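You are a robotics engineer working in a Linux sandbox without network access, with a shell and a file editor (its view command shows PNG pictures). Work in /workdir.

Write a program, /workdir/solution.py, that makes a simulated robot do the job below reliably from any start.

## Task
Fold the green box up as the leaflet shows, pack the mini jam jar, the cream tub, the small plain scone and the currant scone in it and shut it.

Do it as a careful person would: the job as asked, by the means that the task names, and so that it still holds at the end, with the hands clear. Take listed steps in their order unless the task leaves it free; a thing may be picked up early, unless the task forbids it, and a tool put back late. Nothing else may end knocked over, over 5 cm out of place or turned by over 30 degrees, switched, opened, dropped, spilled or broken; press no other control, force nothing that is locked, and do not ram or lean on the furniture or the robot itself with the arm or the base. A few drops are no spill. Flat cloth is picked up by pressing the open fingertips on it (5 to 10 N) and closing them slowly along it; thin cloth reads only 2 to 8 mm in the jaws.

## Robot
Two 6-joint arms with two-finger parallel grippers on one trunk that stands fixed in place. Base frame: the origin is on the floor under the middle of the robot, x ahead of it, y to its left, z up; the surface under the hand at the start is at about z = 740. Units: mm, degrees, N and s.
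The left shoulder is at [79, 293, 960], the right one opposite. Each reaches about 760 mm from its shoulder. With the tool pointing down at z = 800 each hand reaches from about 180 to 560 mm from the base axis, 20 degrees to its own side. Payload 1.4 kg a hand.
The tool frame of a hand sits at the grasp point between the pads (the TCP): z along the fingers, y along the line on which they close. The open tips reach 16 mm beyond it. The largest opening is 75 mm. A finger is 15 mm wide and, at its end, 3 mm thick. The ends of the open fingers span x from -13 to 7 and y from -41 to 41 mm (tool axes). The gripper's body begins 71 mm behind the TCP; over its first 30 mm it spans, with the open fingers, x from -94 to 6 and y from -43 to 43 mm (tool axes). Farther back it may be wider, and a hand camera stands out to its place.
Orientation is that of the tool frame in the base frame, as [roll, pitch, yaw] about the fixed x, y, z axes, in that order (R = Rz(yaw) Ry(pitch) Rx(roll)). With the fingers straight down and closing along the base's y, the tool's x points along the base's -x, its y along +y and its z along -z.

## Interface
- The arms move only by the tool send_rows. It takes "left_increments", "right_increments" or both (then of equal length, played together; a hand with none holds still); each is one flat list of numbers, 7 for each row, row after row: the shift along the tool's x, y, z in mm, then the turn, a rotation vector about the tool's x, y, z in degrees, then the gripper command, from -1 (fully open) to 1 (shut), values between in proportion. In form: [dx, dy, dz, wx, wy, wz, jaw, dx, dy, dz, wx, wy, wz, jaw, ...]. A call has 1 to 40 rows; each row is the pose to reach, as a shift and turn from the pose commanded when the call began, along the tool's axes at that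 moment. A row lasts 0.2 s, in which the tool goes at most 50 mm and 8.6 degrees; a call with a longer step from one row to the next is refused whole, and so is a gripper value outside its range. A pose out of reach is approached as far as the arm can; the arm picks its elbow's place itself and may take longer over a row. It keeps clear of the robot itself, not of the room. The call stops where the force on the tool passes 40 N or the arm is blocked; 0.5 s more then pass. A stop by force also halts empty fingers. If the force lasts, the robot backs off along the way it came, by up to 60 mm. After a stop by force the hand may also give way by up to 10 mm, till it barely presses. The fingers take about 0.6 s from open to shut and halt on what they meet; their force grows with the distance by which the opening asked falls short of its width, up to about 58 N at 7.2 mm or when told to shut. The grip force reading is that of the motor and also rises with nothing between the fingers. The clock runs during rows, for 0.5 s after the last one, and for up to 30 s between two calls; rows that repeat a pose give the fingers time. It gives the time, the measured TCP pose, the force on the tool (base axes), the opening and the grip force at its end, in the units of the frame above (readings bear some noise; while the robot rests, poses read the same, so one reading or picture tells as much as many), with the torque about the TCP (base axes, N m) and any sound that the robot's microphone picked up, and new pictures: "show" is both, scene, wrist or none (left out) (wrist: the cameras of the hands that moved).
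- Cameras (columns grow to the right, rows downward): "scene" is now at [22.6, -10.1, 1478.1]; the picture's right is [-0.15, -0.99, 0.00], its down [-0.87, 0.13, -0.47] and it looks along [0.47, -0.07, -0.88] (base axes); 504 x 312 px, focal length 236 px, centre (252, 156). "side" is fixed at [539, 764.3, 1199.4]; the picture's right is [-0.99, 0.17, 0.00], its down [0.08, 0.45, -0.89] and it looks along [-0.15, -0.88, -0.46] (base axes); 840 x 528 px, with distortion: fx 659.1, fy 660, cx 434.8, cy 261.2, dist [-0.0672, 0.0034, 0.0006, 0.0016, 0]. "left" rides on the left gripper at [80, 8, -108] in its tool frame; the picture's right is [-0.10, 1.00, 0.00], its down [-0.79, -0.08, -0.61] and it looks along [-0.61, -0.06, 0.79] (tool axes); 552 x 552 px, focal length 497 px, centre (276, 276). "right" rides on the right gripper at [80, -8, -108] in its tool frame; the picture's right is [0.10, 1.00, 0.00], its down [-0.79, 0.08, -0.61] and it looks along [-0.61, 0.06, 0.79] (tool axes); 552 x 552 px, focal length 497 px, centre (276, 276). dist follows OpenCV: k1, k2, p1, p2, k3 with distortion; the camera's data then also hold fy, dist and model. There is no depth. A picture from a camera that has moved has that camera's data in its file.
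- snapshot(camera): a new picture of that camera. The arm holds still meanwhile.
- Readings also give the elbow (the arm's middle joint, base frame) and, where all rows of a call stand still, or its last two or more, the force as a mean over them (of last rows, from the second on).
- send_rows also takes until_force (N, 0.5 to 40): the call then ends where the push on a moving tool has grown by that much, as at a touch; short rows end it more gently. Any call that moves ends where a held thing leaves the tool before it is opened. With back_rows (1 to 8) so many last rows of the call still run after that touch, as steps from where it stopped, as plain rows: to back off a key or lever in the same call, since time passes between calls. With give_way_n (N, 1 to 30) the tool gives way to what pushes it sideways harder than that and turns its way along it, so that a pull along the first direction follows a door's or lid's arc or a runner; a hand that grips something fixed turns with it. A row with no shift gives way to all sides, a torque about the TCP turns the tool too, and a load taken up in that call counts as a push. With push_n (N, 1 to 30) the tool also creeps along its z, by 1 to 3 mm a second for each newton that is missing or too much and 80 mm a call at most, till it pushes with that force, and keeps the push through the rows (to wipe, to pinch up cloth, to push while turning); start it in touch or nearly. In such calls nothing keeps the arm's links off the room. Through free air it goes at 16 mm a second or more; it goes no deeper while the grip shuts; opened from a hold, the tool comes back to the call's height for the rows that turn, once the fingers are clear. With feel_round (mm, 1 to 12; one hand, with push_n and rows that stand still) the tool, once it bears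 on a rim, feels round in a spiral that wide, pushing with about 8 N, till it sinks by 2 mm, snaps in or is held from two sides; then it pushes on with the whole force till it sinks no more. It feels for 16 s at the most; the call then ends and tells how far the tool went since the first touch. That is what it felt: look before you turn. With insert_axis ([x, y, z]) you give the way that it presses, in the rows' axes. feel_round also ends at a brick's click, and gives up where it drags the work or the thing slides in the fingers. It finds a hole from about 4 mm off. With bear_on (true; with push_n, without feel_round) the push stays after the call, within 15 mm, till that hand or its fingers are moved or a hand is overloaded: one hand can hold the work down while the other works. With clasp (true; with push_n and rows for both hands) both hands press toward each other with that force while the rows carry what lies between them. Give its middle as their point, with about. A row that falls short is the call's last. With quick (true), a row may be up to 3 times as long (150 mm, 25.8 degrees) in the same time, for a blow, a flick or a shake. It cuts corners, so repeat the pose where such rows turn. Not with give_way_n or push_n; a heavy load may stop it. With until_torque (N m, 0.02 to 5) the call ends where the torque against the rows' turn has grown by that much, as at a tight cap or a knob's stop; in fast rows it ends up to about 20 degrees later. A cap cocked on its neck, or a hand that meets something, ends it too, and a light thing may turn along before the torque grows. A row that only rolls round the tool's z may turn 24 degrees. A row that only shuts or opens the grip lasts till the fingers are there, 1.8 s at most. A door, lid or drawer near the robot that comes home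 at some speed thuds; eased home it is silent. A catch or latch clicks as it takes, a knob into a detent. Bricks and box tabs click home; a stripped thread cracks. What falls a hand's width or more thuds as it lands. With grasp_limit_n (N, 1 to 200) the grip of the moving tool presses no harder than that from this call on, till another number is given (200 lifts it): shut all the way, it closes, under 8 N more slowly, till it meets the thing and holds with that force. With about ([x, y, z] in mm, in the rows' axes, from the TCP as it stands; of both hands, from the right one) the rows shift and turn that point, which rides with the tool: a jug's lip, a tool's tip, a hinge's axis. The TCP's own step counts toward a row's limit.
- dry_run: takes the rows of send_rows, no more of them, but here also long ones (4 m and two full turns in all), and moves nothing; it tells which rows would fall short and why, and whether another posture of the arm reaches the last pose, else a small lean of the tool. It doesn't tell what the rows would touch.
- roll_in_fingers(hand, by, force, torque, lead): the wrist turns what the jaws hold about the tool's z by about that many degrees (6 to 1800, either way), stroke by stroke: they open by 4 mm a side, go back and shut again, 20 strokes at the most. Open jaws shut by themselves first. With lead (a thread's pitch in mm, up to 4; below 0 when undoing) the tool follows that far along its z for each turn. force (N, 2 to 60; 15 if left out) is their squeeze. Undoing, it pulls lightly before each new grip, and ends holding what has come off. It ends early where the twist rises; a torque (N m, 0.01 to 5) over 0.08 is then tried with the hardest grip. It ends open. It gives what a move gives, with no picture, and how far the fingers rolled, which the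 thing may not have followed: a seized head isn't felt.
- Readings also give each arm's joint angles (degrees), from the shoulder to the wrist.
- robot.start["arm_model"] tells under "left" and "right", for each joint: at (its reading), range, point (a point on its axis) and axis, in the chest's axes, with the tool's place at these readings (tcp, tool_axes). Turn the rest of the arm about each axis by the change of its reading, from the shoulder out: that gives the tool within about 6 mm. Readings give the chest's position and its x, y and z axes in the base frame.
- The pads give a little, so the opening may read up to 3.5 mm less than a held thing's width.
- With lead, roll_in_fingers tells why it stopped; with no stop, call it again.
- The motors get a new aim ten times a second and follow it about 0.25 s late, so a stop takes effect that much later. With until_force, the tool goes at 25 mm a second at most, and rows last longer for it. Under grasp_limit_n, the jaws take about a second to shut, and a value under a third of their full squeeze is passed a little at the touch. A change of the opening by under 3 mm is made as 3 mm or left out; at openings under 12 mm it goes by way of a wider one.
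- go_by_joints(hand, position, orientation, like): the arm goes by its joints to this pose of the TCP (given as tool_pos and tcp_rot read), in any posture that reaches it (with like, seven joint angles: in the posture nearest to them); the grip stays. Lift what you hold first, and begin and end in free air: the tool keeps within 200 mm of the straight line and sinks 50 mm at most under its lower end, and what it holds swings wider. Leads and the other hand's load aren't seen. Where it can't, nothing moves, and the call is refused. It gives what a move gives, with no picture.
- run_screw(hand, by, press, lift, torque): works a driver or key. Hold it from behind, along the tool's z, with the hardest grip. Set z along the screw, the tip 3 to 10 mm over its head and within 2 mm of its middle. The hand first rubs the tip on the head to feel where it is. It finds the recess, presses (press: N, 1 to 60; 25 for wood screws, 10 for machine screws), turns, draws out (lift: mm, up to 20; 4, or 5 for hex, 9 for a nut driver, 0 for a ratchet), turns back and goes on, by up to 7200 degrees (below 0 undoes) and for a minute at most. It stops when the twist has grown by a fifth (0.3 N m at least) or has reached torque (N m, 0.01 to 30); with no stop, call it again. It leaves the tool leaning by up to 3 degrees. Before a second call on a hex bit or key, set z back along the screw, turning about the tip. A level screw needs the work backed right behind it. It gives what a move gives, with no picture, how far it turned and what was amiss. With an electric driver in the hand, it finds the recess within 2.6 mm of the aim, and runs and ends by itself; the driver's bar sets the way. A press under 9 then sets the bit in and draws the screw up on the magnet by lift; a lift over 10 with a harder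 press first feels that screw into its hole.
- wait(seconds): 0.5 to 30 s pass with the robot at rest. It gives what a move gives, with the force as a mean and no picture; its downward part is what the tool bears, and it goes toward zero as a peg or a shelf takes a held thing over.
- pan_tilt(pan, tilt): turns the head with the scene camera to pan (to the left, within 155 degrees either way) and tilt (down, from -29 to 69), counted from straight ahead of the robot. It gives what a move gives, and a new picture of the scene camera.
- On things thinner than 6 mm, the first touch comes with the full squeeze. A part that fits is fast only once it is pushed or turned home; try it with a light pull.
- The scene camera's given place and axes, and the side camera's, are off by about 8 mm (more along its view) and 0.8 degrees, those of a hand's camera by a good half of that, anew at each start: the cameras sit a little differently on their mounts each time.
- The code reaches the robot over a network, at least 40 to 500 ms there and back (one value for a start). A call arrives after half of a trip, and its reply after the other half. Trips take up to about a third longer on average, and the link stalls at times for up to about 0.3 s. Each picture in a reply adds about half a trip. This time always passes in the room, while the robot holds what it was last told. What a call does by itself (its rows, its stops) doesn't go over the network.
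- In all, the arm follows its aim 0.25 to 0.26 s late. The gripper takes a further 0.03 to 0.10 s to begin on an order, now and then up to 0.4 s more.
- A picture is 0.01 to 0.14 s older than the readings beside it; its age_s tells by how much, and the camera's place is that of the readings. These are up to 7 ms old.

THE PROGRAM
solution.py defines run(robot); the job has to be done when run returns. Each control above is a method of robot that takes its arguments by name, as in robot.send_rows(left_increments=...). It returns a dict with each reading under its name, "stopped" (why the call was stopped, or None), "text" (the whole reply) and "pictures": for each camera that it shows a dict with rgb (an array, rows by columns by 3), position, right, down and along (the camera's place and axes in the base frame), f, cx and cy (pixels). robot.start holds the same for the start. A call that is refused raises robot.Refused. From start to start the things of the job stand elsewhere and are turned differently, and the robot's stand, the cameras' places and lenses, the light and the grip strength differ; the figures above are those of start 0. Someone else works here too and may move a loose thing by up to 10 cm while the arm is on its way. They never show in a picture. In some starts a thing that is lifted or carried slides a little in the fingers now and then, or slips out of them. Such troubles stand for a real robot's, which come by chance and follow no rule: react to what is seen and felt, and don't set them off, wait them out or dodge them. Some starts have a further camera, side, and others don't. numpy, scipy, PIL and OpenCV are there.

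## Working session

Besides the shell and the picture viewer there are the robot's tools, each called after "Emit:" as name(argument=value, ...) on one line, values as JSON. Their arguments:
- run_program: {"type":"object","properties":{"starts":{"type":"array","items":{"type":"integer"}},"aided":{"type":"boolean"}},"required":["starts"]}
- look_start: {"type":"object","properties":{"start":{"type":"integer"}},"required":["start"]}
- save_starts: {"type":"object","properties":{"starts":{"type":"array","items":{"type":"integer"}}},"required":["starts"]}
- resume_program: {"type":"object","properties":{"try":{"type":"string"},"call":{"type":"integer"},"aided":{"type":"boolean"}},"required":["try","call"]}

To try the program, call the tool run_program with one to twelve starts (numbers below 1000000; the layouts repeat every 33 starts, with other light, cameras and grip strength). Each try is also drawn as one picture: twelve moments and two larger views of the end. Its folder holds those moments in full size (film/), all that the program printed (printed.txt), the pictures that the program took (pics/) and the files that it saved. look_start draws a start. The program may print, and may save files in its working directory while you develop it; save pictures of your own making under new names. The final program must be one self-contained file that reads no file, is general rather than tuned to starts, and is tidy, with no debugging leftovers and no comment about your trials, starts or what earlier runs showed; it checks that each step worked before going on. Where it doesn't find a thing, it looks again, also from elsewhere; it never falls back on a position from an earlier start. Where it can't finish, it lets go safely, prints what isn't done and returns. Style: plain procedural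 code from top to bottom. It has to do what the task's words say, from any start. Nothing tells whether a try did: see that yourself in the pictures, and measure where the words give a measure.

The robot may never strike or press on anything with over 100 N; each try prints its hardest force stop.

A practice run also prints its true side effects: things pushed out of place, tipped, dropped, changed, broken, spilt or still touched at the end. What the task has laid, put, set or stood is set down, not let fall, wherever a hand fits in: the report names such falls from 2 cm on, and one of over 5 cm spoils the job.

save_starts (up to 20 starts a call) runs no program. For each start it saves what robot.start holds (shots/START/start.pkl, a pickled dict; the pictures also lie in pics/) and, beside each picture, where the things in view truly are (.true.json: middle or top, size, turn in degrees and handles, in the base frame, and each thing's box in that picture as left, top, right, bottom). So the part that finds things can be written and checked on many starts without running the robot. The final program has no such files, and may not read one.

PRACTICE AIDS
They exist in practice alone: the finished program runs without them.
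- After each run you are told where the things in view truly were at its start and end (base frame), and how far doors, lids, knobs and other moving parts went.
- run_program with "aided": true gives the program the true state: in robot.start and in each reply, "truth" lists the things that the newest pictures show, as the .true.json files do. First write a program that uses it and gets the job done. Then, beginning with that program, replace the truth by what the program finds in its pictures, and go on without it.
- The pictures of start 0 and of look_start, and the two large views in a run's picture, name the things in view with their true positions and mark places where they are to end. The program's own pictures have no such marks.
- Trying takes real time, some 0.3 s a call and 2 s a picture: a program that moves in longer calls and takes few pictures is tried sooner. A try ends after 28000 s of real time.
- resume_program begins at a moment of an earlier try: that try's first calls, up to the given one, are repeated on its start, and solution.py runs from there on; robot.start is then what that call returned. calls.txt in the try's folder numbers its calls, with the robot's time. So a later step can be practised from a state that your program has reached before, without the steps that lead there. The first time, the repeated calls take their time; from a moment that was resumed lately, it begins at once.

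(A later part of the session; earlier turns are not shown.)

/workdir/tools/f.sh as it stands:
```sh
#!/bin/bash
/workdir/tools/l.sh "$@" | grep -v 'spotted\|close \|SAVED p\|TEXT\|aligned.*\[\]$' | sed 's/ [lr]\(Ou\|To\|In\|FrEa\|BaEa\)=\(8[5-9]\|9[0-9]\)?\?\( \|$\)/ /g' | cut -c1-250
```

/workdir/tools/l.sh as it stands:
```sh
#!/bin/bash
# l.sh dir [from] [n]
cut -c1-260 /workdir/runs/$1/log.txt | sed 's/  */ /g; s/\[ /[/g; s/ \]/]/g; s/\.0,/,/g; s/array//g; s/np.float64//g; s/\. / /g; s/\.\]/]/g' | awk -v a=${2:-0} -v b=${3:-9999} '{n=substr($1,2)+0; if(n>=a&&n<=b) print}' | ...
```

```bash
cd /workdir; tools/f.sh 093_start330 133 215; cat tools/mv.py; cat dev/devtools.py
```

```text
#133 SAVED laid_out
#136 floor l tip [-20.4 17.8 6.2] err [-0.4 -0.3 3.2] F [2.3 1.3 26.4] gap 70.4 
#139 CMP [20.4 396.6 0.6] d[2.4 -11.4 -0.4]
#139 pitch 0
#141 edge r tip [153.6 91.8 1.3] err [-3.8 2.8 0.3] F [7.7 -3.7 6.3] gap 0.0 
#146 CMP [20.1 396.9 0.7] d[3.1 -11.1 -0.3]
#146 pitch 0
#148 edge r tip [153.5 91.5 1.3] err [-4 2.5 0.3] F [7.3 -1.7 6.7] gap 0.0 
#153 CMP [19.8 396.8 0.8] d[2.8 -11.2 -0.2] rBaEa=4
#153 pitch 0
#155 edge r tip [153.1 90.5 1] err [-4.3 1.4 -0] F [7.6 -7.6 7.3] gap 0.0 
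#160 CMP [19 397.1 1] d[3 -10.9 -0] rBaEa=17
#167 aligned [-3 3.8 -0.8] [('right back ear', 90, 90)]
#167 CMP [19 397.4 1] d[3 -10.6 -0] 
#167 SAVED ear
#172 ear r tip [99.3 103.4 37.8] err [-0.3 1.8 3.3] F [3 -6.8 -0.6] gap 2.0 
#178 aligned [-1.5 2.2 0] [('back', 20, 18)]
#178 CMP [21.3 396.6 1.9] d[2.3 -10.7 -0.1] Fl=17 Ba=17? 
#178 SAVED back
#183 floor l tip [-20.8 17.8 5.6] err [-0.8 -0.2 2.6] F [3.1 3 25.8] gap 70.4 
#184 CMP [24.3 402.8 5.2] d[2.3 -11.2 0.2] Fr=25 Ba=16 
#184 r tip [35.6 -116.8 18.9] err [7.6 -5.4 -5.1] F [0.1 -2.3 -4.1] gap 69.0 
#185 sweep 46 lag 14.2 force 2.5 [40.4 -109.3 27.3]
#186 sweep 42 lag 8.8 force 4.3 [42 -107.8 27.9]
#187 sweep 44 lag 0.3 force 5.6 [38.8 -98.9 34.1]
#188 sweep 57 lag -14.4 force 6.3 [36.6 -77.2 47.7]
#189 sweep 87 lag -9.5 force 5.9 [36.8 -56.8 53.7]
#190 sweep 112 lag -6.5 force 5.8 [36.2 -37.4 50.9]
#191 sweep 133 lag -2.2 force 5.3 [35.5 -23.9 42.6]
#192 EXTRA {'stopped in row 2 (left hand)': 'the force on the tool passed its limit at 40 N (the readings are from after the stop); the commanded pose is now the measured one'}
#192 STOP fold_front_wall/sweep stopped in row 2 (left hand): the force on the tool passed its limit at 40 N (the readings are from after the stop); the commanded pose is now the measured one []
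#194 sweep 148 lag -5.8 force 5.1 [47.5 -23.3 20.5]
#195 sweep 165 lag -5.7 force 1.6 [44.6 -20.1 8.6]
#203 aligned [-24.8 26.2 8] [('floor', 16, 27), ('front', 86, 87), ('left front ear', -36, -3)]
#203 CMP [16.1 444.6 14.6] d[2.1 -13.4 -0.4] Fl=16 Fr=88/68 Ba=16? lFrEa=-3/-1 rFrEa=-3/-1 
#203 stays 12.852150440916322
#208 floor l tip [-22.3 16.7 4.4] err [-1.9 -1.8 1.4] F [1.9 3.3 24.9] gap 70.4 
#209 CMP [8 483.4 6.6] d[2 -13.6 -0.4] Fr=30/81 Ba=16 lFrEa=-3/-1 rFrEa=-3/-1 
#209 r tip [53.3 -133.4 23.7] err [-2.6 2.3 -0.3] F [-0.3 -1.3 -3.8] gap 68.7 
#210 sweep 46 lag -22.8 force 2.5 [32.4 -77.2 47.9]
#211 sweep 87 lag -3.5 force 1.7 [34.2 -62.9 51.3]
#211 TIGHT right platform 193 arms 5 [51.7 436.1 47.6 94.6 29.2 -26.6 39.7]
#212 sweep 104 lag -2.2 force 2.1 [34.6 -49.2 50.5]
#212 TIGHT right platform 199 arms 4 [50.3 448.1 43.3 94.6 29.2 -26.3 37]
#213 sweep 120 lag 2.9 force 2.5 [36.3 -42.4 44.8]
#213 TIGHT right platform 200 arms 5 [49.6 454.7 39.2 94.6 29.2 -26.2 35.5]
#214 sweep 129 lag 9.5 force 3.8 [37.1 -41.4 44.3]
#214 TIGHT right platform 201 arms 5 [49.5 455.6 38.4 94.6 29.2 -26.2 35.2]
#215 sweep 131 lag 9.1 force 7.5 [38 -39.9 43.6]
#215 TIGHT right platform 201 arms 6 [49.3 456.8 37.4 94.6 29.2 -26.1 34.9]
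# mv.py DIR pkl hand from to : where the tip got to for the moves in moves.txt
import sys, pickle; sys.path.insert(0,'/workdir/dev')
from core import *
d=sys.argv[1]; offline(); S.__dict__.update(pickle.load(open(f'/workdir/runs/{d}/{sys.argv[2]}.pkl','rb')))
rows=np.loadtxt(f'/workdir/runs/{d}/moves.txt')
for k,r in enumerate(rows):
    if not int(sys.argv[3])<=k<=int(sys.argv[4]): continue
    h='left' if r[0]<0 else 'right'; g=r[1:13]; q=r[25:31]
    pl,ax=chain(h,q-BACKLASH*r[31:37],arm_errors(h))[:2]; t=pl+ax@tip_offset(g)
    print(k,h[0],to_box(g[:3]).round(),g[3:8].round(),g[8:11].round(1),'err',(t-g[:3]).round(1),'F',TABLE_AXES@r[37:40],q.round())
# development hooks, appended to the build
import pickle, os
np.set_printoptions(suppress=True, linewidth=220, precision=1)
LOG = open('log.txt', 'a') if 'runs' in os.getcwd() else None
TRUTH = {}
SHOW = [False]
PEEK = [False]
def log(*a): print(f'#{getattr(S, "calls", 0)}', *a, file=LOG, flush=True)
def note_truth(r):
    extra = [k for k in r if not k.startswith(('left', 'right', 'chest', 'head')) and k not in ('clock', 'stopped', 'text', 'pictures', 'truth', 'taken', 'arm_model', 'stops so far')]
    if extra: log('EXTRA', {k: r[k] for k in extra})
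    for l in r.get('text', '').split('\n'):
        if any(w in l for w in ('sound', 'click', 'thud', 'heard', 'microphone')): log('TEXT', l[:200])
    if r.get('truth') and r.get('pictures'):
        TRUTH.clear(); TRUTH.update({t['name']: t for t in r['truth']})
def short(n): return ''.join(w[0] if w in ('left', 'right') else w[:2].capitalize() for w in n.replace(' wall', '').replace('lid wing', 'wing').replace(' flap', '').split())
def truth(tag=''):
    b = TRUTH.get('green box')
    log(tag, 'TRUTH', ' '.join(f"{short(n[10:])}={t['now']:.0f}" for n, t in sorted(TRUTH.items()) if 'now' in t and abs(t['now']) > 0.7), b and (-b['centre'][1], b['centre'][0], b['centre'][2], b['yaw'] + 90, b['tilt']))
def estimate(tag=''):
    log(tag, 'EST', ' '.join(f"{short(n)}={crease(n):.0f}" for n in sorted(CREASE) if abs(crease(n)) > 0.7), S.x[BOX])
def state(h, tag=''):
    log(tag, h[0], 'tip', to_box(tip(h)), 'err', tip(h) - here(h)[:3], 'F', TABLE_AXES @ S.reply[h + '_force'], 'gap', S.reply[h + '_finger_gap'], S.reply.get('sound', ''))
def show_fit(shot, pixels, met, change, prior):
    if not SHOW[0]: return
    log('fit', shot.camera, f'{met.sum()}/{len(met)}', change[:9])
    im = shot.rgb[..., ::-1].copy(); im[shot.hidden > 0] //= 2
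    for p, m in zip(pixels, met): cv2.circle(im, (int(p[0]), int(p[1])), 1, (0, 255, 255) if m else (0, 0, 255), -1)
    os.makedirs('fit', exist_ok=True); cv2.imwrite(f'fit/{S.calls:03d}_{shot.camera}.jpg', im)
def save(name):
    pickle.dump({k: v for k, v in S.__dict__.items() if k not in ('robot', 'reply')}, open(name + '.pkl', 'wb')); log('SAVED', name)
def restore(robot, path):
    S.packed, S.held = [], None
    S.__dict__.update(pickle.load(open(path, 'rb'))); S.robot, S.reply = robot, robot.start
    if len(S.x) < SIZE: S.x = np.insert(S.x, 73, 0); S.cov = np.insert(np.insert(S.cov, 73, 0, 0), 73, 0, 1)
    for a in S.arm.values(): a.goal = np.r_[a.goal, np.zeros(12 - len(a.goal))]
def fold_state(**angles):
    x = S.x.copy()
    for k, v in angles.items():
        for n in CREASE:
            if n == k.replace('_', ' ') or n.endswith(' ' + k.replace('_', ' ')) and k not in ('front', 'back'): x[CREASE[n]] = v
    return x
_G = np.array([(a, b, 0) for a in np.arange(-240, 241, 5.) for b in np.arange(-127, 310, 5.)]); _K = panel_at(_G); _G, _K = np.r_[_G[_K >= 0], EDGE_POINT], np.r_[_K[_K >= 0], EDGE_PANEL]
def panel_cloud(x):
    R, t = panel_frames(x); return np.einsum('nij,nj->ni', R[_K], _G) + t[_K]
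def spheres_at(h, p):
    j, m = joints_for(h, p); return body_spheres(h, j, p[6]), m
def clear_panels(sp, x, skip=(), ignore=0, at=None):
    P = panel_cloud(x); k = np.array([not any(NAMES[i] == s for s in skip) for i in range(len(NAMES))])[_K]
    if ignore: sp = sp[np.linalg.norm(sp[:, :3] - at, axis=1) > ignore]
    d = np.linalg.norm(sp[:, None, :3] - P[k][None], axis=2) - sp[:, 3:] - 1.5; i = np.unravel_index(d.argmin(), d.shape)
    return round(d[i]), NAMES[_K[k][i[1]]]
def clear_arms(a, b): return round((np.linalg.norm(a[:, None, :3] - b[None, :, :3], axis=2) - a[:, None, 3] - b[None, :, 3]).min())
def offline(box=(0, 390, 0)):
    import types
    set_up(types.SimpleNamespace(start=pickle.load(open('/workdir/shots/2/start.pkl', 'rb')))); S.x[BOX] = box
def peek(tag='', cam='side'):
    seen = {}
    for c in cam.split('+'): call('snapshot', camera=c); seen.update(TRUTH)
    TRUTH.update(seen); truth(tag)

def note_move(plans):
    if LOG is None: return
    with open('moves.txt', 'a') as f:
        for h in plans:
            a = S.arm[h]; c = solve_joints(h, *a.command, a.joints)[0]
            print(SIDE[h], *np.r_[a.goal, a.joints, c, read_joints(h), a.way, S.reply[h + '_force']].round(3), file=f)
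from scipy.spatial import ConvexHull
def _hull(v): return ConvexHull(np.array(v, float)).equations
def _box(x, y, z): return _hull([(a, b, c) for a in x for b in y for c in z])
_FINGER = {'tip': _hull([(x, y, z) for z, xs, t in ((16, (-4, 7.5), 2.5), (-8, (-26, 7.5), 6.5)) for x in xs for y in (0, t)]),
           'finger': _hull([(x, y, z) for z, xs, t in ((-8, (-26, 7.5), 6.5), (-29, (-45, 7.5), 15)) for x in xs for y in (0, t)]),
           'root': _hull([(x, y, z) for z, xs, t in ((-29, (-45, 7.5), 15), (-50, (-93, 7.5), 23), (-66, (-93, 7.5), 23)) for x in xs for y in (0, t)])}
_BODY = {'plate': _box((-94, 7), (-43, 43), (-80, -66)), 'motor': _box((-70, -12), (-29, 29), (-200, -80)), 'strut': _box((-12, 75), (-12, 12), (-120, -104)), 'camera': _box((70, 104), (-24, 24), (-127, -88))}
def grip_clear(p, x, skip=(), parts=None):
    "least distances of the gripper's parts to panels and table: list of (distance, part, panel)"
    place, axes = tool_pose(p); keep = ~np.isin(_K, [NAMES.index(s) for s in skip]); L = (panel_cloud(x)[keep] - place) @ axes; K = _K[keep]; out = []
    F = np.c_[L[:, 0], abs(L[:, 1]) - p[6] / 2, L[:, 2]]
    for group, Q in ((_FINGER, F), (_BODY, L)):
        for name, eq in group.items():
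            d = (Q @ eq[:, :3].T + eq[:, 3]).max(1) - 1.5
            for k in np.unique(K[d < 30]): out.append((round(d[K == k].min()), name, short(NAMES[k])))
    for name, v in (('root', [(-93, s * (p[6] / 2 + 23), -50) for s in (-1, 1)]), ('plate', [(a, b, -66) for a in (-94, 7) for b in (-43, 43)]), ('camera', [(a, b, c) for a in (70, 104) for b in (-24, 24) for c in (-127, -88)])):
        out.append((round((place + np.array(v) @ axes.T)[:, 2].min()), name, 'table'))
    return sorted(out)
def platform_clear(sp):
    sp = sp[:-7]; d = np.c_[np.maximum(sp[:, 1] - np.where(sp[:, 2] > 60, 160, 140), 0), np.maximum(sp[:, 2] - 125, 0)]
    return round((np.linalg.norm(d, axis=1) - sp[:, 3]).min())
def report(h, p, x, tag='', other=None, under=6):
    sp, m = spheres_at(h, p); seen = {}
    for d, part, panel in grip_clear(p, x):
        if d < under: seen.setdefault((part, panel), d)
    print(tag, f'j{m:.0f} pl{platform_clear(sp)}', '' if other is None else f'arm{clear_arms(sp, other)}', ' '.join(f'{a}/{b}:{d}' for (a, b), d in seen.items()))

def cheat(h=None, off=(0, 0)):
    "set the estimate from the truth"
    peek('cheat', 'side+scene'); b = TRUTH['green box']; rock = b['tilt']
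    S.x[BOX] = (-b['centre'][1] + off[0], b['centre'][0] - 61.5 * (1 - cos(rock)) + off[1], b['yaw'] + 90); S.x[CREASE['floor']] = rock
    for n, t in TRUTH.items():
        k = n[10:].replace(' wall top', ' top').replace(' wall', '').replace('lid wing', 'wing').replace(' flap', '').replace('lid tuck', 'tuck')
        if 'now' in t and k in CREASE: S.x[CREASE[k]] = t['now']
        elif 'now' in t: log('UNKNOWN', n)

def true_name(n): return n[10:].replace(' wall top', ' top').replace(' wall', '').replace('lid wing', 'wing').replace(' flap', '').replace('lid tuck', 'tuck')
def compare(tag=''):
    "estimate against the truth of the newest picture"
    b = TRUTH.get('green box'); out = []; T = {true_name(n): t['now'] for n, t in TRUTH.items() if 'now' in t and n.startswith('green box')}
    if b: T['floor'] = b['tilt']; out.append(f"d{S.x[BOX] - (-b['centre'][1], b['centre'][0] - 61.5 * (1 - cos(b['tilt'])), b['yaw'] + 90)}")
    out += [f"{short(n)}={crease(n):.0f}" + (f"/{T[n]:.0f}" if n in T and abs(T[n] - crease(n)) > 1.5 else '' if n in T else '?') for n in NAMES if abs(crease(n)) > 1.5 or abs(T.get(n, 0)) > 1.5]
    log('CMP', tag, S.x[BOX], *out)
_KEPT = {}
def keep_truth(merge=False):
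    if merge: TRUTH.update({k: v for k, v in _KEPT.items() if k not in TRUTH})
    _KEPT.clear(); _KEPT.update(TRUTH)
def peek(tag='', cam='scene'):
    if 'truth' not in S.robot.start or not PEEK[0]: return
    seen = {}
    for c in cam.split('+'): call('snapshot', camera=c); seen.update(TRUTH)
    TRUTH.update(seen); truth(tag)

def note_room(h, p):
    sp = spheres_at(h, p)[0]; a = platform_clear(sp); b = clear_arms(sp, spheres_at(OTHER[h], S.arm[OTHER[h]].goal)[0])
    if a < 12 or b < 10: log('TIGHT', h, 'platform', a, 'arms', b, p[:7])

def note_failure():
    import traceback
    log('FAILED', traceback.format_exc().splitlines()[-1], [f'{f.name}:{f.lineno}' for f in traceback.extract_tb(__import__('sys').exc_info()[2])]); save('failed')
_BEND = {}
def note_bend(h, p, miss):
    b = np.linalg.norm(miss[3:6]) / 0.3
    if b > 3 and b > _BEND.get(S.calls, 0) + 4: _BEND[S.calls] = b; log('BEND', h, round(b), p[:6])
def where():
    import traceback
    return '/'.join([f.name for f in traceback.extract_stack() if f.name not in ('where', 'move', 'move_both')][-2:])
```

```bash
cd /workdir; tools/f.sh 093_start334 0 129 | cut -c1-160 | head -70; echo; grep -h -m1 'edge r' runs/09*/log.txt | cut -c1-110; for d in runs/093_*; do echo $d; grep -A3 'SAVED back' $d/log.txt | cut -c1-150| sed 's/  */ /g'; grep -B1 'SAVED back' $d/log.txt | head -1| sed 's/  */ /g'; done
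```

```text
#4 CMP [-57.9 450 10.6] d[1.1 5 -0.4]
#7 fingertips left [134 221 408.1 198] [-0 -0.1 0.1 0.2] [-2.1 0.8 2.4 -0 -0 -0.1]
#9 CMP [-57.8 451.6 10.5] d[1.2 6.6 -0.5]
#11 CMP [-59.1 449.1 10.6] d[-0.1 4.1 -0.4]
#13 CMP [-58.6 451.4 10.3] d[0.4 6.4 -0.7]
#15 CMP [-57.8 450.9 10.5] d[1.2 5.9 -0.5]
#17 CMP [-57.6 451.2 10.5] d[1.4 6.2 -0.5]
#19 CMP [-57.7 451.7 10.5] d[1.3 6.7 -0.5]
#22 fingertips right [146.8 212 455.3 190] [-0.7 9.7 -0.7 -7.4] [-10.3 -3.9 14.5 -2.5 -0.3 5.2]
#24 CMP [-56.2 455.7 10.5] d[2.8 10.7 -0.5]
#27 CMP [-56.2 455.7 10.5] d[2.8 10.7 -0.5]
#29 CMP [-58.1 458.8 11.2] d[0.9 13.8 0.2]
#32 CMP [-58.1 458.8 11.2] d[0.9 13.8 0.2]
#34 CMP [-57.2 457.7 10.9] d[1.8 12.7 -0.1]
#36 CMP [-57.2 457.4 10.9] d[1.8 12.4 -0.1]
#37 site [-35 400 0]
#37 SAVED cal
#38 CMP [-57.2 457.2 10.9] d[1.8 12.2 -0.1]
#39 grasp jar 1.6 right 10 22
#45 closed jar r tip [285.1 -126.4 14.2] err [3.2 0.6 2.2] F [1.7 -0.4 4.7] gap 42.0 
#46 park jar [380 388] 10 22
#49 put jar r tip [416.5 -153.4 17.6] err [0.8 -2.8 6.6] F [-0.4 -2.2 10] gap 42.0 
#53 grasp second scone 2.0 left 11 22
#59 closed second scone l tip [-313.8 61 11] err [-1 -0.1 -1] F [-0.2 0.3 2.5] gap 42.2 
#60 park second scone [-412 532] 9 22
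#63 put second scone l tip [-334.6 140.6 11.7] err [-0.3 -0.3 0.7] F [-0.8 0.2 1.6] gap 42.2 
#67 grasp tub 2.1 right 7 22
#74 closed tub r tip [303.1 -34.4 16.1] err [-0.1 3.3 4.1] F [-0.2 -1.8 4.5] gap 49.5 
#75 park tub [380 496] 11 22
#78 put tub r tip [437.8 -45.4 19.9] err [1.3 -0.6 8.9] F [0.2 -0.4 7.2] gap 49.5 
#82 pair [([-216., 431., 3., 0., -25., 0]), ([107., 500., 3., 0., 25., 0])]
#86 dragged [-57.2 457.2 10.9] -> [-70.1 416.6 5.5]
#88 CMP [-74.6 427.1 7.8] d[2.4 12.1 0.8]
#89 pair [([-245., 406., 3., 0., -25., 0]), ([80., 459., 3., 0., 25., 0])]
#93 dragged [-74.6 427.1 7.8] -> [-35 400 0]
#95 CMP [-44.8 404 -0.2] d[3.2 12 0.8]
#96 pair [([-212., 405., 3., 0., -25., 0]), ([118., 404., 3., 0., 25., 0])]
#100 dragged [-44.8 404 -0.2] -> [-35 400 0]
#102 CMP [-43.2 403.7 -0] d[2.8 12.7 -0]
#103 CMP [-43.3 403.7 -0] d[2.7 12.7 -0]
#105 CMP [-43 403.5 0] d[3 12.5 0]
#107 CMP [-43.5 403.4 0] d[2.5 12.4 0]
#109 CMP [-43.5 403.5 -0] d[2.5 12.5 -0]
#111 CMP [-43.5 403.6 -0] d[2.5 12.6 -0]
#113 CMP [-43.5 403.7 -0] d[2.5 12.7 -0]
#115 CMP [-43.4 403.7 -0] d[2.6 12.7 -0]
#118 CMP [-42.6 403.5 0.1] d[3.4 12.5 0.1]
#120 CMP [-42.6 403.5 0.1] d[3.4 12.5 0.1]
#122 CMP [-42.7 403.7 0.2] d[3.3 12.7 0.2]
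#124 CMP [-42.7 403.7 0.2] d[3.3 12.7 0.2]
#126 CMP [-42 403.8 0.1] d[4 12.8 0.1]
#128 CMP [-43 404.1 0.1] d[3 13.1 0.1]
#129 SAVED laid_out

#133 edge r tip [161.9  89.6  10.2] err [4.5 0.6 9.2] F [ 9.4 -4.8 10.5] gap 0.0 
#126 edge r tip [154.5  90.7   1.7] err [-3.   1.6  0.7] F [ 7.5 -0.3  7.5] gap 0.0 
#125 edge r tip [155.   88.7   1.3] err [-2.4 -0.2  0.3] F [ 8.1 -0.5  6.8] gap 0.0 
#109 edge r tip [154.4  89.1   1. ] err [-3.   0.1 -0. ] F [ 7.9 -7.8  8.1] gap 0.0 
#146 edge r tip [153.   91.7   5.2] err [-4.5  2.5  4.2] F [ 8.4 -1.6  7.8] gap 0.0 
#124 edge r tip [155.9  87.6   3.2] err [-1.4 -1.5  2.2] F [ 7.7 -3.4  7.1] gap 0.0 
#155 edge r tip [154.3  90.9   0.7] err [-3.1  2.  -0.3] F [ 8.8 -6.5  6.9] gap 0.0 
#243 edge r tip [114.7  86.1   3.6] err [0. 0. 0.] F [ 0.9 -2.1  2.9] gap 0.0 
#141 edge r tip [153.6  91.8   1.3] err [-3.8  2.8  0.3] F [ 7.7 -3.7  6.3] gap 0.0 
#137 edge r tip [154.8  90.   11.9] err [-2.6  1.  10.2] F [ 9.2 -4.3 10. ] gap 0.0 
#110 edge r tip [153.   90.5  -1.5] err [-4.4  1.5 -2.5] F [ 8.3 -7.2  5.6] gap 0.0 
#140 edge r tip [154.5  90.9   2.2] err [-2.9  2.   1.2] F [ 6.7 -0.3  6.7] gap 0.0 
#113 edge r tip [153.4  90.1   0.3] err [-4.   1.3 -0.7] F [ 7.5 -4.1  5.9] gap 0.0 
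#135 edge r tip [154.8  91.    0.2] err [-2.6  2.1 -0.8] F [ 7.7 -2.   6.7] gap 0.0 
#137 edge r tip [152.8  89.7   0.7] err [-4.6  0.5 -0.3] F [ 6.7 -0.6  6.2] gap 0.0 
#146 edge r tip [153.4  87.5   0.1] err [-4.  -1.5 -0.9] F [ 9.2 -7.9  6.8] gap 0.0 
#116 edge r tip [153.7  87.5   1.3] err [-3.7 -1.4 -0.4] F [ 7.9 -2.6  6.5] gap 0.0 
#124 edge r tip [155.3  90.1   1.1] err [-2.1  1.2  0.1] F [ 7.8 -5.7  7.5] gap 0.0 
#150 edge r tip [154.   88.9   1. ] err [-3.4 -0.1 -0.3] F [ 8.6 -4.2  5.9] gap 0.0 
#124 edge r tip [154.2  87.7   1.1] err [-3.2 -1.3  0.1] F [ 6.3 -3.   8.1] gap 0.0 
runs/093_start330
#178 SAVED back
#183 floor l tip [-20.8 17.8 5.6] err [-0.8 -0.2 2.6] F [ 3.1 3. 25.8] gap 70.4 
#184 aligned [1.5 6.8 2. ] []
#184 CMP [ 24.3 402.8 5.2] d[ 2.3 -11.2 0.2] Fr=25 Ba=16 rBaEa=90
#178 CMP [ 21.3 396.6 1.9] d[ 2.3 -10.7 -0.1] Fl=17 Ba=17? rBaEa=90
runs/093_start334
#174 SAVED back
#179 floor l tip [-22.4 17.9 12.9] err [-2.4 0.1 9.9] F [-0.4 -3.2 28.2] gap 70.4 
#180 aligned [-3.8 21.8 2.8] []
#180 CMP [-53.6 425.7 -3.5] d[ 2.4 11.7 0.5] Fr=9/0 Ba=13 rBaEa=90/85
#174 CMP [-53.3 400.6 -6.1] d[ 2.7 10. 0.9] Fl=13 Ba=14? rBaEa=90/85
runs/093_start335
#133 SAVED back
#138 floor l tip [-21.3 19.8 12.3] err [-1.3 1.8 9.3] F [-0.2 -0.9 27.8] gap 70.3 
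#139 aligned [-3. 4.5 0.5] []
#139 CMP [ 7.4 405.9 2. ] d[-0.6 -8.1 -1. ] Fr=29 Ba=17 rBaEa=89
#133 CMP [ 6.4 402.3 0.6] d[-0.6 -9. -0.4] Fl=17 Ba=17? rBaEa=89
runs/093_start336
#170 SAVED back
#175 floor l tip [-20.4 19.4 9.2] err [-0.4 1.4 6.2] F [ 0.8 -2.1 27. ] gap 69.3 
#176 aligned [-0.8 3.8 2.5] []
#176 CMP [-38. 404.4 1.1] d[ 3. -3.6 0.1] Fr=31 Ba=17 rBaEa=91
#170 CMP [-40.2 400.8 -1. ] d[ 2.8 -2.2 0. ] Fl=17 Ba=17? rBaEa=90
runs/093_start338
#150 SAVED back
#155 floor l tip [-21.5 18.5 8.1] err [-1.5 0.5 5.1] F [ 1.6 -1.3 25.9] gap 71.0 
#156 aligned [-2.3 5.2 1. ] []
#156 CMP [ -2.2 406. 0.8] d[ 2.8 -6. -0.2] Fr=30 Ba=17 rBaEa=91
#150 CMP [ -3.9 401.9 -1.1] d[ 3.1 -6.4 -0.1] Fl=17 Ba=17? rBaEa=90
runs/093_start340
#158 SAVED back
#163 floor l tip [-20.5 18.3 12.1] err [-0.5 0.3 9.1] F [ 0.8 -0.7 28.5] gap 70.8 
#164 aligned [0. 4.5 1.2] []
#164 CMP [-22.2 403.4 0.2] d[ 1.8 -1.6 -0.8] Fr=30 Ba=17 rBaEa=91/90
#158 CMP [-23.2 400. -1.2] d[ 2.8 -2.3 -0.2] Fl=17 Ba=17? rBaEa=90
runs/093_start342
#170 SAVED back
#175 floor l tip [-21.5 19.5 19.7] err [-1.6 1.4 16.7] F [-1.9 -4.8 29.9] gap 71.1 
#176 aligned [-3. 6. -0.8] []
#176 CMP [ 6.5 417.1 3. ] d[-8.5 -4.9 0. ] Fl=0/3 Fr=29/24 Ba=17 lOu=0/2 rBaEa=90
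#170 CMP [ 6.1 413.7 1.6] d[-6.9 -4.3 0.6] Fl=17 Ba=17? rBaEa=90
runs/093_start343
#176 SAVED back
#181 floor l tip [-20.8 18.7 10.7] err [-0.8 0.7 7.7] F [-0.2 -1.1 27.1] gap 70.2 
#182 aligned [-1.5 6.8 1. ] []
#182 CMP [-20.8 402.6 1.8] d[ 5.2 -1.4 -0.2] Fr=32 Ba=17 rBaEa=91/90
#176 CMP [-22.1 399.3 0.1] d[ 5.9 -1. -0.9] Fl=17 Ba=17? rBaEa=91
runs/093_start348
#139 SAVED back
#144 floor l tip [-21.5 21.7 7.1] err [-1.5 3.8 4.1] F [ 0.8 -0.6 26.6] gap 70.1 
#145 aligned [-0.8 15.8 2.8] []
#145 CMP [-88.6 419. 2.5] d[ 1.4 -12. 0.5] Fr=9/0 Ba=13 rBaEa=90
#139 CMP [-88.9 401.7 -0.3] d[ 2.1 -11.5 0.7] Fl=14 Ba=14? rBaEa=90
runs/093_start349
#147 SAVED back
#152 floor l tip [-21.7 19. 7.4] err [-1.6 1.1 4.4] F [ 1.3 0.6 26.4] gap 70.2 
#153 aligned [0. 4.5 3. ] []
#153 CMP [ 1.5 410.3 -0.4] d[-2.5 -6.7 0.6] Fr=30 Ba=17 rBaEa=91
#147 CMP [ -0.2 406.2 -2.5] d[-2.2 -6.2 0.5] Fl=17 Ba=17? rBaEa=91
runs/093_start350
#173 SAVED back
#178 floor l tip [-19.7 19.8 11.1] err [0.3 1.8 8.1] F [-0.9 -3.2 26.2] gap 70.3 
#179 aligned [0.8 3. 1. ] []
#179 CMP [-47.8 406.4 2. ] d[ 0.2 -4.6 -1. ] Fr=25 Ba=17 rBaEa=91
#173 CMP [-49.5 403.1 0.3] d[ 0.5 -5.2 -0.7] Fl=17 Ba=17? rBaEa=90
runs/093_start351
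#154 SAVED back
#159 floor l tip [-20.4 20.4 8.1] err [-0.4 2.4 5.1] F [-0.8 -3.1 25.5] gap 68.4 
#160 aligned [-0.8 3. 2. ] []
#160 CMP [ 72.2 405. 2.6] d[-8.8 -7. 0.6] Fr=25 Ba=18 rBaEa=90
#154 CMP [ 69.7 400. 0.1] d[-9.3 -7. 0.1] Fl=18 Ba=18? rBaEa=90
```

```bash
cd /workdir; cat src/d_see.py
```

```text
# ---------------------------------------------------------------- seeing the box

def given_camera(picture):
    view = Rotation.from_matrix(np.array([picture[k] for k in ("right", "down", "along")]).T)
    return TABLE_AXES @ (np.array(picture["position"]) - TABLE_ORIGIN), TABLE_AXES @ view.as_matrix()


def project(shot, points):
    local = (points - shot.eye) @ shot.view
    return local[..., :2] / np.maximum(local[..., 2:], 1) * shot.f + shot.centre


def rays(shot, pixels):
    flat = (np.asarray(pixels, float) - shot.centre) / shot.f
    return np.concatenate([flat, np.ones_like(flat[..., :1])], -1) @ shot.view.T


def sample(image, pixels, outside=0.0):
    return ndimage.map_coordinates(image, [pixels[..., 1] - 0.5, pixels[..., 0] - 0.5], np.float32,
                                   order=1, cval=outside)


def aim_camera(shot):
    """Set a picture's camera by the estimate, and how its place and turn depend on the estimate."""
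    slope = np.zeros((6, SIZE))
    if shot.camera == "scene":
        shot.eye, shot.view = shot.given[0] + S.x[HEAD][:3], turn(S.x[HEAD][3:]) @ shot.given[1]
        slope[:, HEAD] = np.eye(6)
    else:
        errors, (offset, view) = arm_errors(shot.camera), S.arm[shot.camera].mount
        place, axes, points, joint_axes, frames = chain(shot.camera, shot.joints, errors)
        shot.eye, shot.view = place + axes @ (offset + errors[26:29]), axes @ turn(errors[29:]) @ view
        turns = np.r_[joint_axes, [X, Y]]
        shifts = np.radians(np.cross(turns, shot.eye - np.r_[points, points[:1], points[:1]]))
        own = slope[:, ARM[shot.camera]:ARM[shot.camera] + 32]
        own[:, [0, 1, 2, 3, 4, 5, 24, 25]] = np.c_[shifts, turns].T
        own[:3, 6:24] = np.hstack([np.eye(3), *frames[:5]])
        own[:3, 26:29] = own[3:, 29:] = axes
    shot.slope = slope


def cover(shot, mask, spheres):
    depths = (spheres[:, :3] - shot.eye) @ shot.view[:, 2]
    for centre, radius, depth in zip(project(shot, spheres[:, :3]), spheres[:, 3], depths):
        if depth > radius and abs(centre).max() < 3000:
            stretch = np.sqrt(1 + np.sum(((centre - shot.centre) / shot.f) ** 2))
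            cv2.circle(mask, np.int32(centre).tolist(), int(radius * shot.f / depth * stretch), 1, -1)


def robot_mask(shot):
    """Where the robot's own parts hide the table in a picture."""
    mask = np.zeros(shot.rgb.shape[:2], np.uint8)
    for hand in HANDS:
        gap = S.reply[hand + "_finger_gap"]
        if hand != shot.camera:
            cover(shot, mask, body_spheres(hand, link_angles(hand), gap) + (0, 0, 0, 6))
            continue
        place, axes = true_pose(hand)
        parts = [[(8, y, z) for y in (-47, 47) for z in (-64, -80)] + [(-94, -47, -64), (-94, 47, -64)]]
        for s in (-1, 1):
            parts.append([(x, s * (gap / 2 + y), z) for x, thick, z in
                          ((8, 3, 16), (-5, 3, 16), (8, 25, -50), (8, 25, -66), (-94, 25, -50))
                          for y in (0, thick)])
        for part in parts:
            hull = cv2.convexHull(np.int32(project(shot, place + np.array(part) @ axes.T)))
            cv2.fillConvexPoly(mask, hull, 1)
            cv2.polylines(mask, [hull], True, 1, 14 if S.arm[hand].mounted else 50)
    return mask


def steady_picture(camera):
    """A picture taken once the arm has stopped swinging, which takes longer when it is stretched out."""
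    if camera != "scene" and read_joints(camera)[2] < 65:
        call("wait", seconds=1.2)
    for _ in range(6):
        picture = call("snapshot", camera=camera)["pictures"][camera]
        if camera == "scene":
            break
        place, axes = read_pose(camera)
        if np.linalg.norm(place + axes @ S.arm[camera].mount[0] - given_camera(picture)[0]) < 1.8:
            break
        log("unsteady", np.linalg.norm(place + axes @ S.arm[camera].mount[0] - given_camera(picture)[0]))  #DEV
        call("wait", seconds=0.8)
    return picture


def take(camera, picture=None):
    """A new picture with its camera, its greenness and what hides parts of it."""
    picture = picture or steady_picture(camera)
    shot = SimpleNamespace(camera=camera, rgb=np.asarray(picture["rgb"]), f=picture["f"],
                           centre=np.array([picture["cx"], picture["cy"]]), given=given_camera(picture),
                           joints=None if camera == "scene" else link_angles(camera))
    aim_camera(shot)
    smooth = cv2.GaussianBlur(shot.rgb.astype(np.float32), (0, 0), 0.7) + 4
    red, green, blue = smooth.transpose(2, 0, 1)
    shot.smooth = smooth
    shot.green = np.log(green / np.maximum(red, 0.9 * blue))
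    shot.contrast = (green - red) / cv2.GaussianBlur(green, (0, 0), 8)
    shot.hidden = robot_mask(shot)
    return shot


def cast(eye, directions, frames):
    """How many lengths of each direction it is from the eye to each panel's nearer face."""
    rotations, shifts = frames
    starts = np.einsum("ki,kij->kj", eye - shifts, rotations)[:, None]
    ways = directions @ rotations
    reach = (np.sign(starts[..., 2]) * CARD / 2 - starts[..., 2]) / (ways[..., 2] + 1e-9)
    hit = panel_at(starts + ways * reach[..., None]) == np.arange(len(NAMES))[:, None]
    return np.where(hit & (reach > 0), reach, np.inf)


def visible_edges(shot, frames):
    """The edge points that should show as a border of green: panels, points, pixels, normals."""
    rotations, shifts = frames[0][EDGE_PANEL], frames[1][EDGE_PANEL]
    middle = np.einsum("nij,nj->ni", rotations, EDGE_POINT) + shifts
    outward = np.einsum("nij,nj->ni", rotations, EDGE_NORMAL)
    face = rotations[:, :, 2] * np.sign(np.sum((shot.eye - middle) * rotations[:, :, 2], 1))[:, None]
    points = middle + face * CARD / 2
    pixels = project(shot, points)
    along = project(shot, points + np.cross(face, outward)) - pixels
    normals = along[:, ::-1] * (1, -1) / (np.linalg.norm(along, axis=1)[:, None] + 1e-9)
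    spread = np.sum((project(shot, points + outward) - pixels) * normals, 1)
    normals *= np.sign(spread)[:, None]
    cut_width = np.sum((project(shot, points - face * CARD) - pixels) * normals, 1)
    depth = (points - shot.eye) @ shot.view[:, 2]
    keep = (depth > 30) & (abs(spread) * depth > 0.15 * shot.f) & (sample(shot.hidden, pixels, 1) == 0)
    keep = np.flatnonzero(keep)
    open_view = cast(shot.eye, rays(shot, pixels[keep]), frames).min(0) > depth[keep] - 5
    beyond = cast(shot.eye, rays(shot, pixels[keep] + 1.5 * normals[keep]), frames).min(0)
    keep = keep[open_view & (np.isinf(beyond) | (EDGE_CUT[keep] & (cut_width[keep] > 2.5)))]
    return EDGE_PANEL[keep], points[keep], pixels[keep], normals[keep]


def edge_slopes(shot, x, frames, panels, points, pixels, normals):
    """How far each edge point moves along its normal with the camera, the box and each crease."""
    depth = (points - shot.eye) @ shot.view[:, 2]
    pull = np.c_[normals, -np.sum(normals * (pixels - shot.centre), 1) / shot.f]
    pull = (pull * (shot.f / depth)[:, None]) @ shot.view.T
    columns = [-pull, -np.radians(np.cross(points - shot.eye, pull)), pull[:, :2],
               np.radians(np.cross(points - (*x[BOX][:2], 0), pull))[:, 2:]]
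    for k, name in enumerate(NAMES):
        _, point, axis, _ = PANELS[name]
        arm = points - (frames[0][k] @ (*point, 0) + frames[1][k])
        columns.append(np.radians(np.cross(arm, pull) @ (frames[0][k] @ axis)) * CARRIED[name][panels])
    return np.column_stack(columns)


def find_borders(shot, pixels, normals, ranges):
    """How far along its normal from each pixel green ends; nan where it does not within range."""
    steps = np.arange(-int(ranges.max()) - 5, int(ranges.max()) + 6)
    line = pixels[:, None] + normals[:, None] * steps[:, None]
    green, contrast = sample(shot.green, line, np.nan), sample(shot.contrast, line, np.nan)
    inside = 2 if shot.camera == "scene" else 3
    fits = (green[:, 5 - inside:-5 - inside] > 0.13) & (np.minimum(green[:, 7:-3], green[:, 9:-1]) < 0.11)
    fits &= (sample(shot.hidden, line, 1)[:, 5:-5] == 0) & (abs(steps[5:-5]) <= ranges[:, None])
    drop = np.nan_to_num(contrast[:, 4:-6] - contrast[:, 6:-4])
    best = (drop * fits * (1 - 0.4 * abs(steps[5:-5]) / ranges[:, None])).argmax(1)
    best, rows = np.clip(best, 1, drop.shape[1] - 2), np.arange(len(pixels))
    before, peak, after = (drop[rows, best + k] for k in (-1, 0, 1))
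    fine = np.clip((before - after) / np.minimum(2 * (before - 2 * peak + after), -1e-6), -0.5, 0.5)
    return np.where(fits[rows, best] & (peak > 0.04), steps[5:-5][best] + fine, np.nan)


def fit_box(shot, least=0.55):
    """Correct the whole estimate by the box's edges in a picture. Returns for each panel how many
    of its edge points were met and how many should show, or None where the picture does not fit."""
    link = np.r_[shot.slope, np.eye(SIZE)[BOX.start:]]
    jitter = np.zeros(len(link))
    jitter[:6] = [0.2] * 3 + [0.03] * 3 if shot.camera == "scene" else [0.6] * 3 + [0.15] * 3
    prior = link @ S.cov @ link.T + np.diag(jitter ** 2)
    eye, view, change, unit = shot.eye, shot.view, np.zeros(len(link)), np.eye(len(link))
    for share in (2.5, 2, 1.5, 1, 0.7, 0.45, 0.3, 0.15, 0.07, 0, 0):
        x = np.r_[S.x[:BOX.start], S.x[BOX.start:] + change[6:]]
        shot.eye, shot.view = eye + change[:3], turn(change[3:6]) @ view
        frames = panel_frames(x)
        panels, points, pixels, normals = visible_edges(shot, frames)
        if len(panels) < 15:
            break
        slopes = edge_slopes(shot, x, frames, panels, points, pixels, normals)
        ranges = np.minimum(share * np.sqrt(np.sum(slopes @ prior * slopes, 1)), 40 * share) + 4
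        offsets = find_borders(shot, pixels, normals, ranges)
        found = np.isfinite(offsets)
        slopes, ranges, target = slopes[found], ranges[found], offsets[found] + slopes[found] @ change
        for _ in range(4):
            miss = target - slopes @ change
            weights = 1 / (1 + (4 * miss / ranges) ** 2) / (ranges / 2.5) ** 2
            information = slopes.T @ (slopes * weights[:, None])
            pull = np.linalg.solve(unit + information @ prior, slopes.T @ (weights * target))
            change = prior @ pull
    met = abs(offsets) < 2.5 if len(panels) >= 15 else np.zeros(0, bool)
    show_fit(shot, pixels, met, change, prior)  #DEV
    if met.sum() < max(15, least * len(met)):
        aim_camera(shot)
        return None
    gain = S.cov @ link.T
    S.x = S.x + gain @ pull
    S.cov = S.cov - gain @ np.linalg.solve(unit + information @ prior, information) @ gain.T
    S.cov = (S.cov + S.cov.T) / 2
    return {name: (met[panels == k].sum(), (panels == k).sum()) for k, name in enumerate(NAMES)}


def fit_fingertips(shot):
    """Find where a hand's camera sits from its open fingertips, seen against the green card."""
    hand, half = shot.camera, S.reply[shot.camera + "_finger_gap"] / 2 + 1.2
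    offset, view = S.arm[hand].mount
    corners = np.array([(7.5, -half, 16), (7.5, half, 16)])

    def seen(errors):
        local = (corners - offset - errors[:3]) @ turn(errors[3:]) @ view
        return local[:, :2] / local[:, 2:] * shot.f + shot.centre

    index = np.arange(26, 32) + ARM[hand]
    found = []
    for column, row in seen(S.x[index]).astype(int):
        window = shot.green[row - 50:row + 60, column - 45:column + 45]
        level = (np.percentile(window, 80) + np.percentile(window[-20:], 15)) / 2
        labels = ndimage.label(ndimage.binary_opening(window < level, np.ones((3, 3))))[0]
        finger = labels == np.bincount(labels[-1], minlength=2)[1:].argmax() + 1
        rows, columns = np.nonzero(finger)
        if len(rows) < 200 or rows.min() < 5 or finger[rows.min() + 8].sum() > 22:
            return False
        found.append((column - 44.5 + columns[rows < rows.min() + 4].mean(), row - 50 + rows.min()))
    for _ in range(2):
        slope = np.array([(seen(S.x[index] + e) - seen(S.x[index])).ravel() for e in np.eye(6)]).T
        gain = S.cov[:, index] @ slope.T
        gain = gain @ np.linalg.inv(slope @ gain[index] + 1.5 * np.eye(4))
        S.x = S.x + gain @ (found - seen(S.x[index])).ravel()
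        S.cov = S.cov - gain @ slope @ S.cov[index]
    log("fingertips", hand, np.ravel(found), (found - seen(S.x[index])).ravel(), S.x[index])  #DEV
    S.arm[hand].mounted = True
    return True
```

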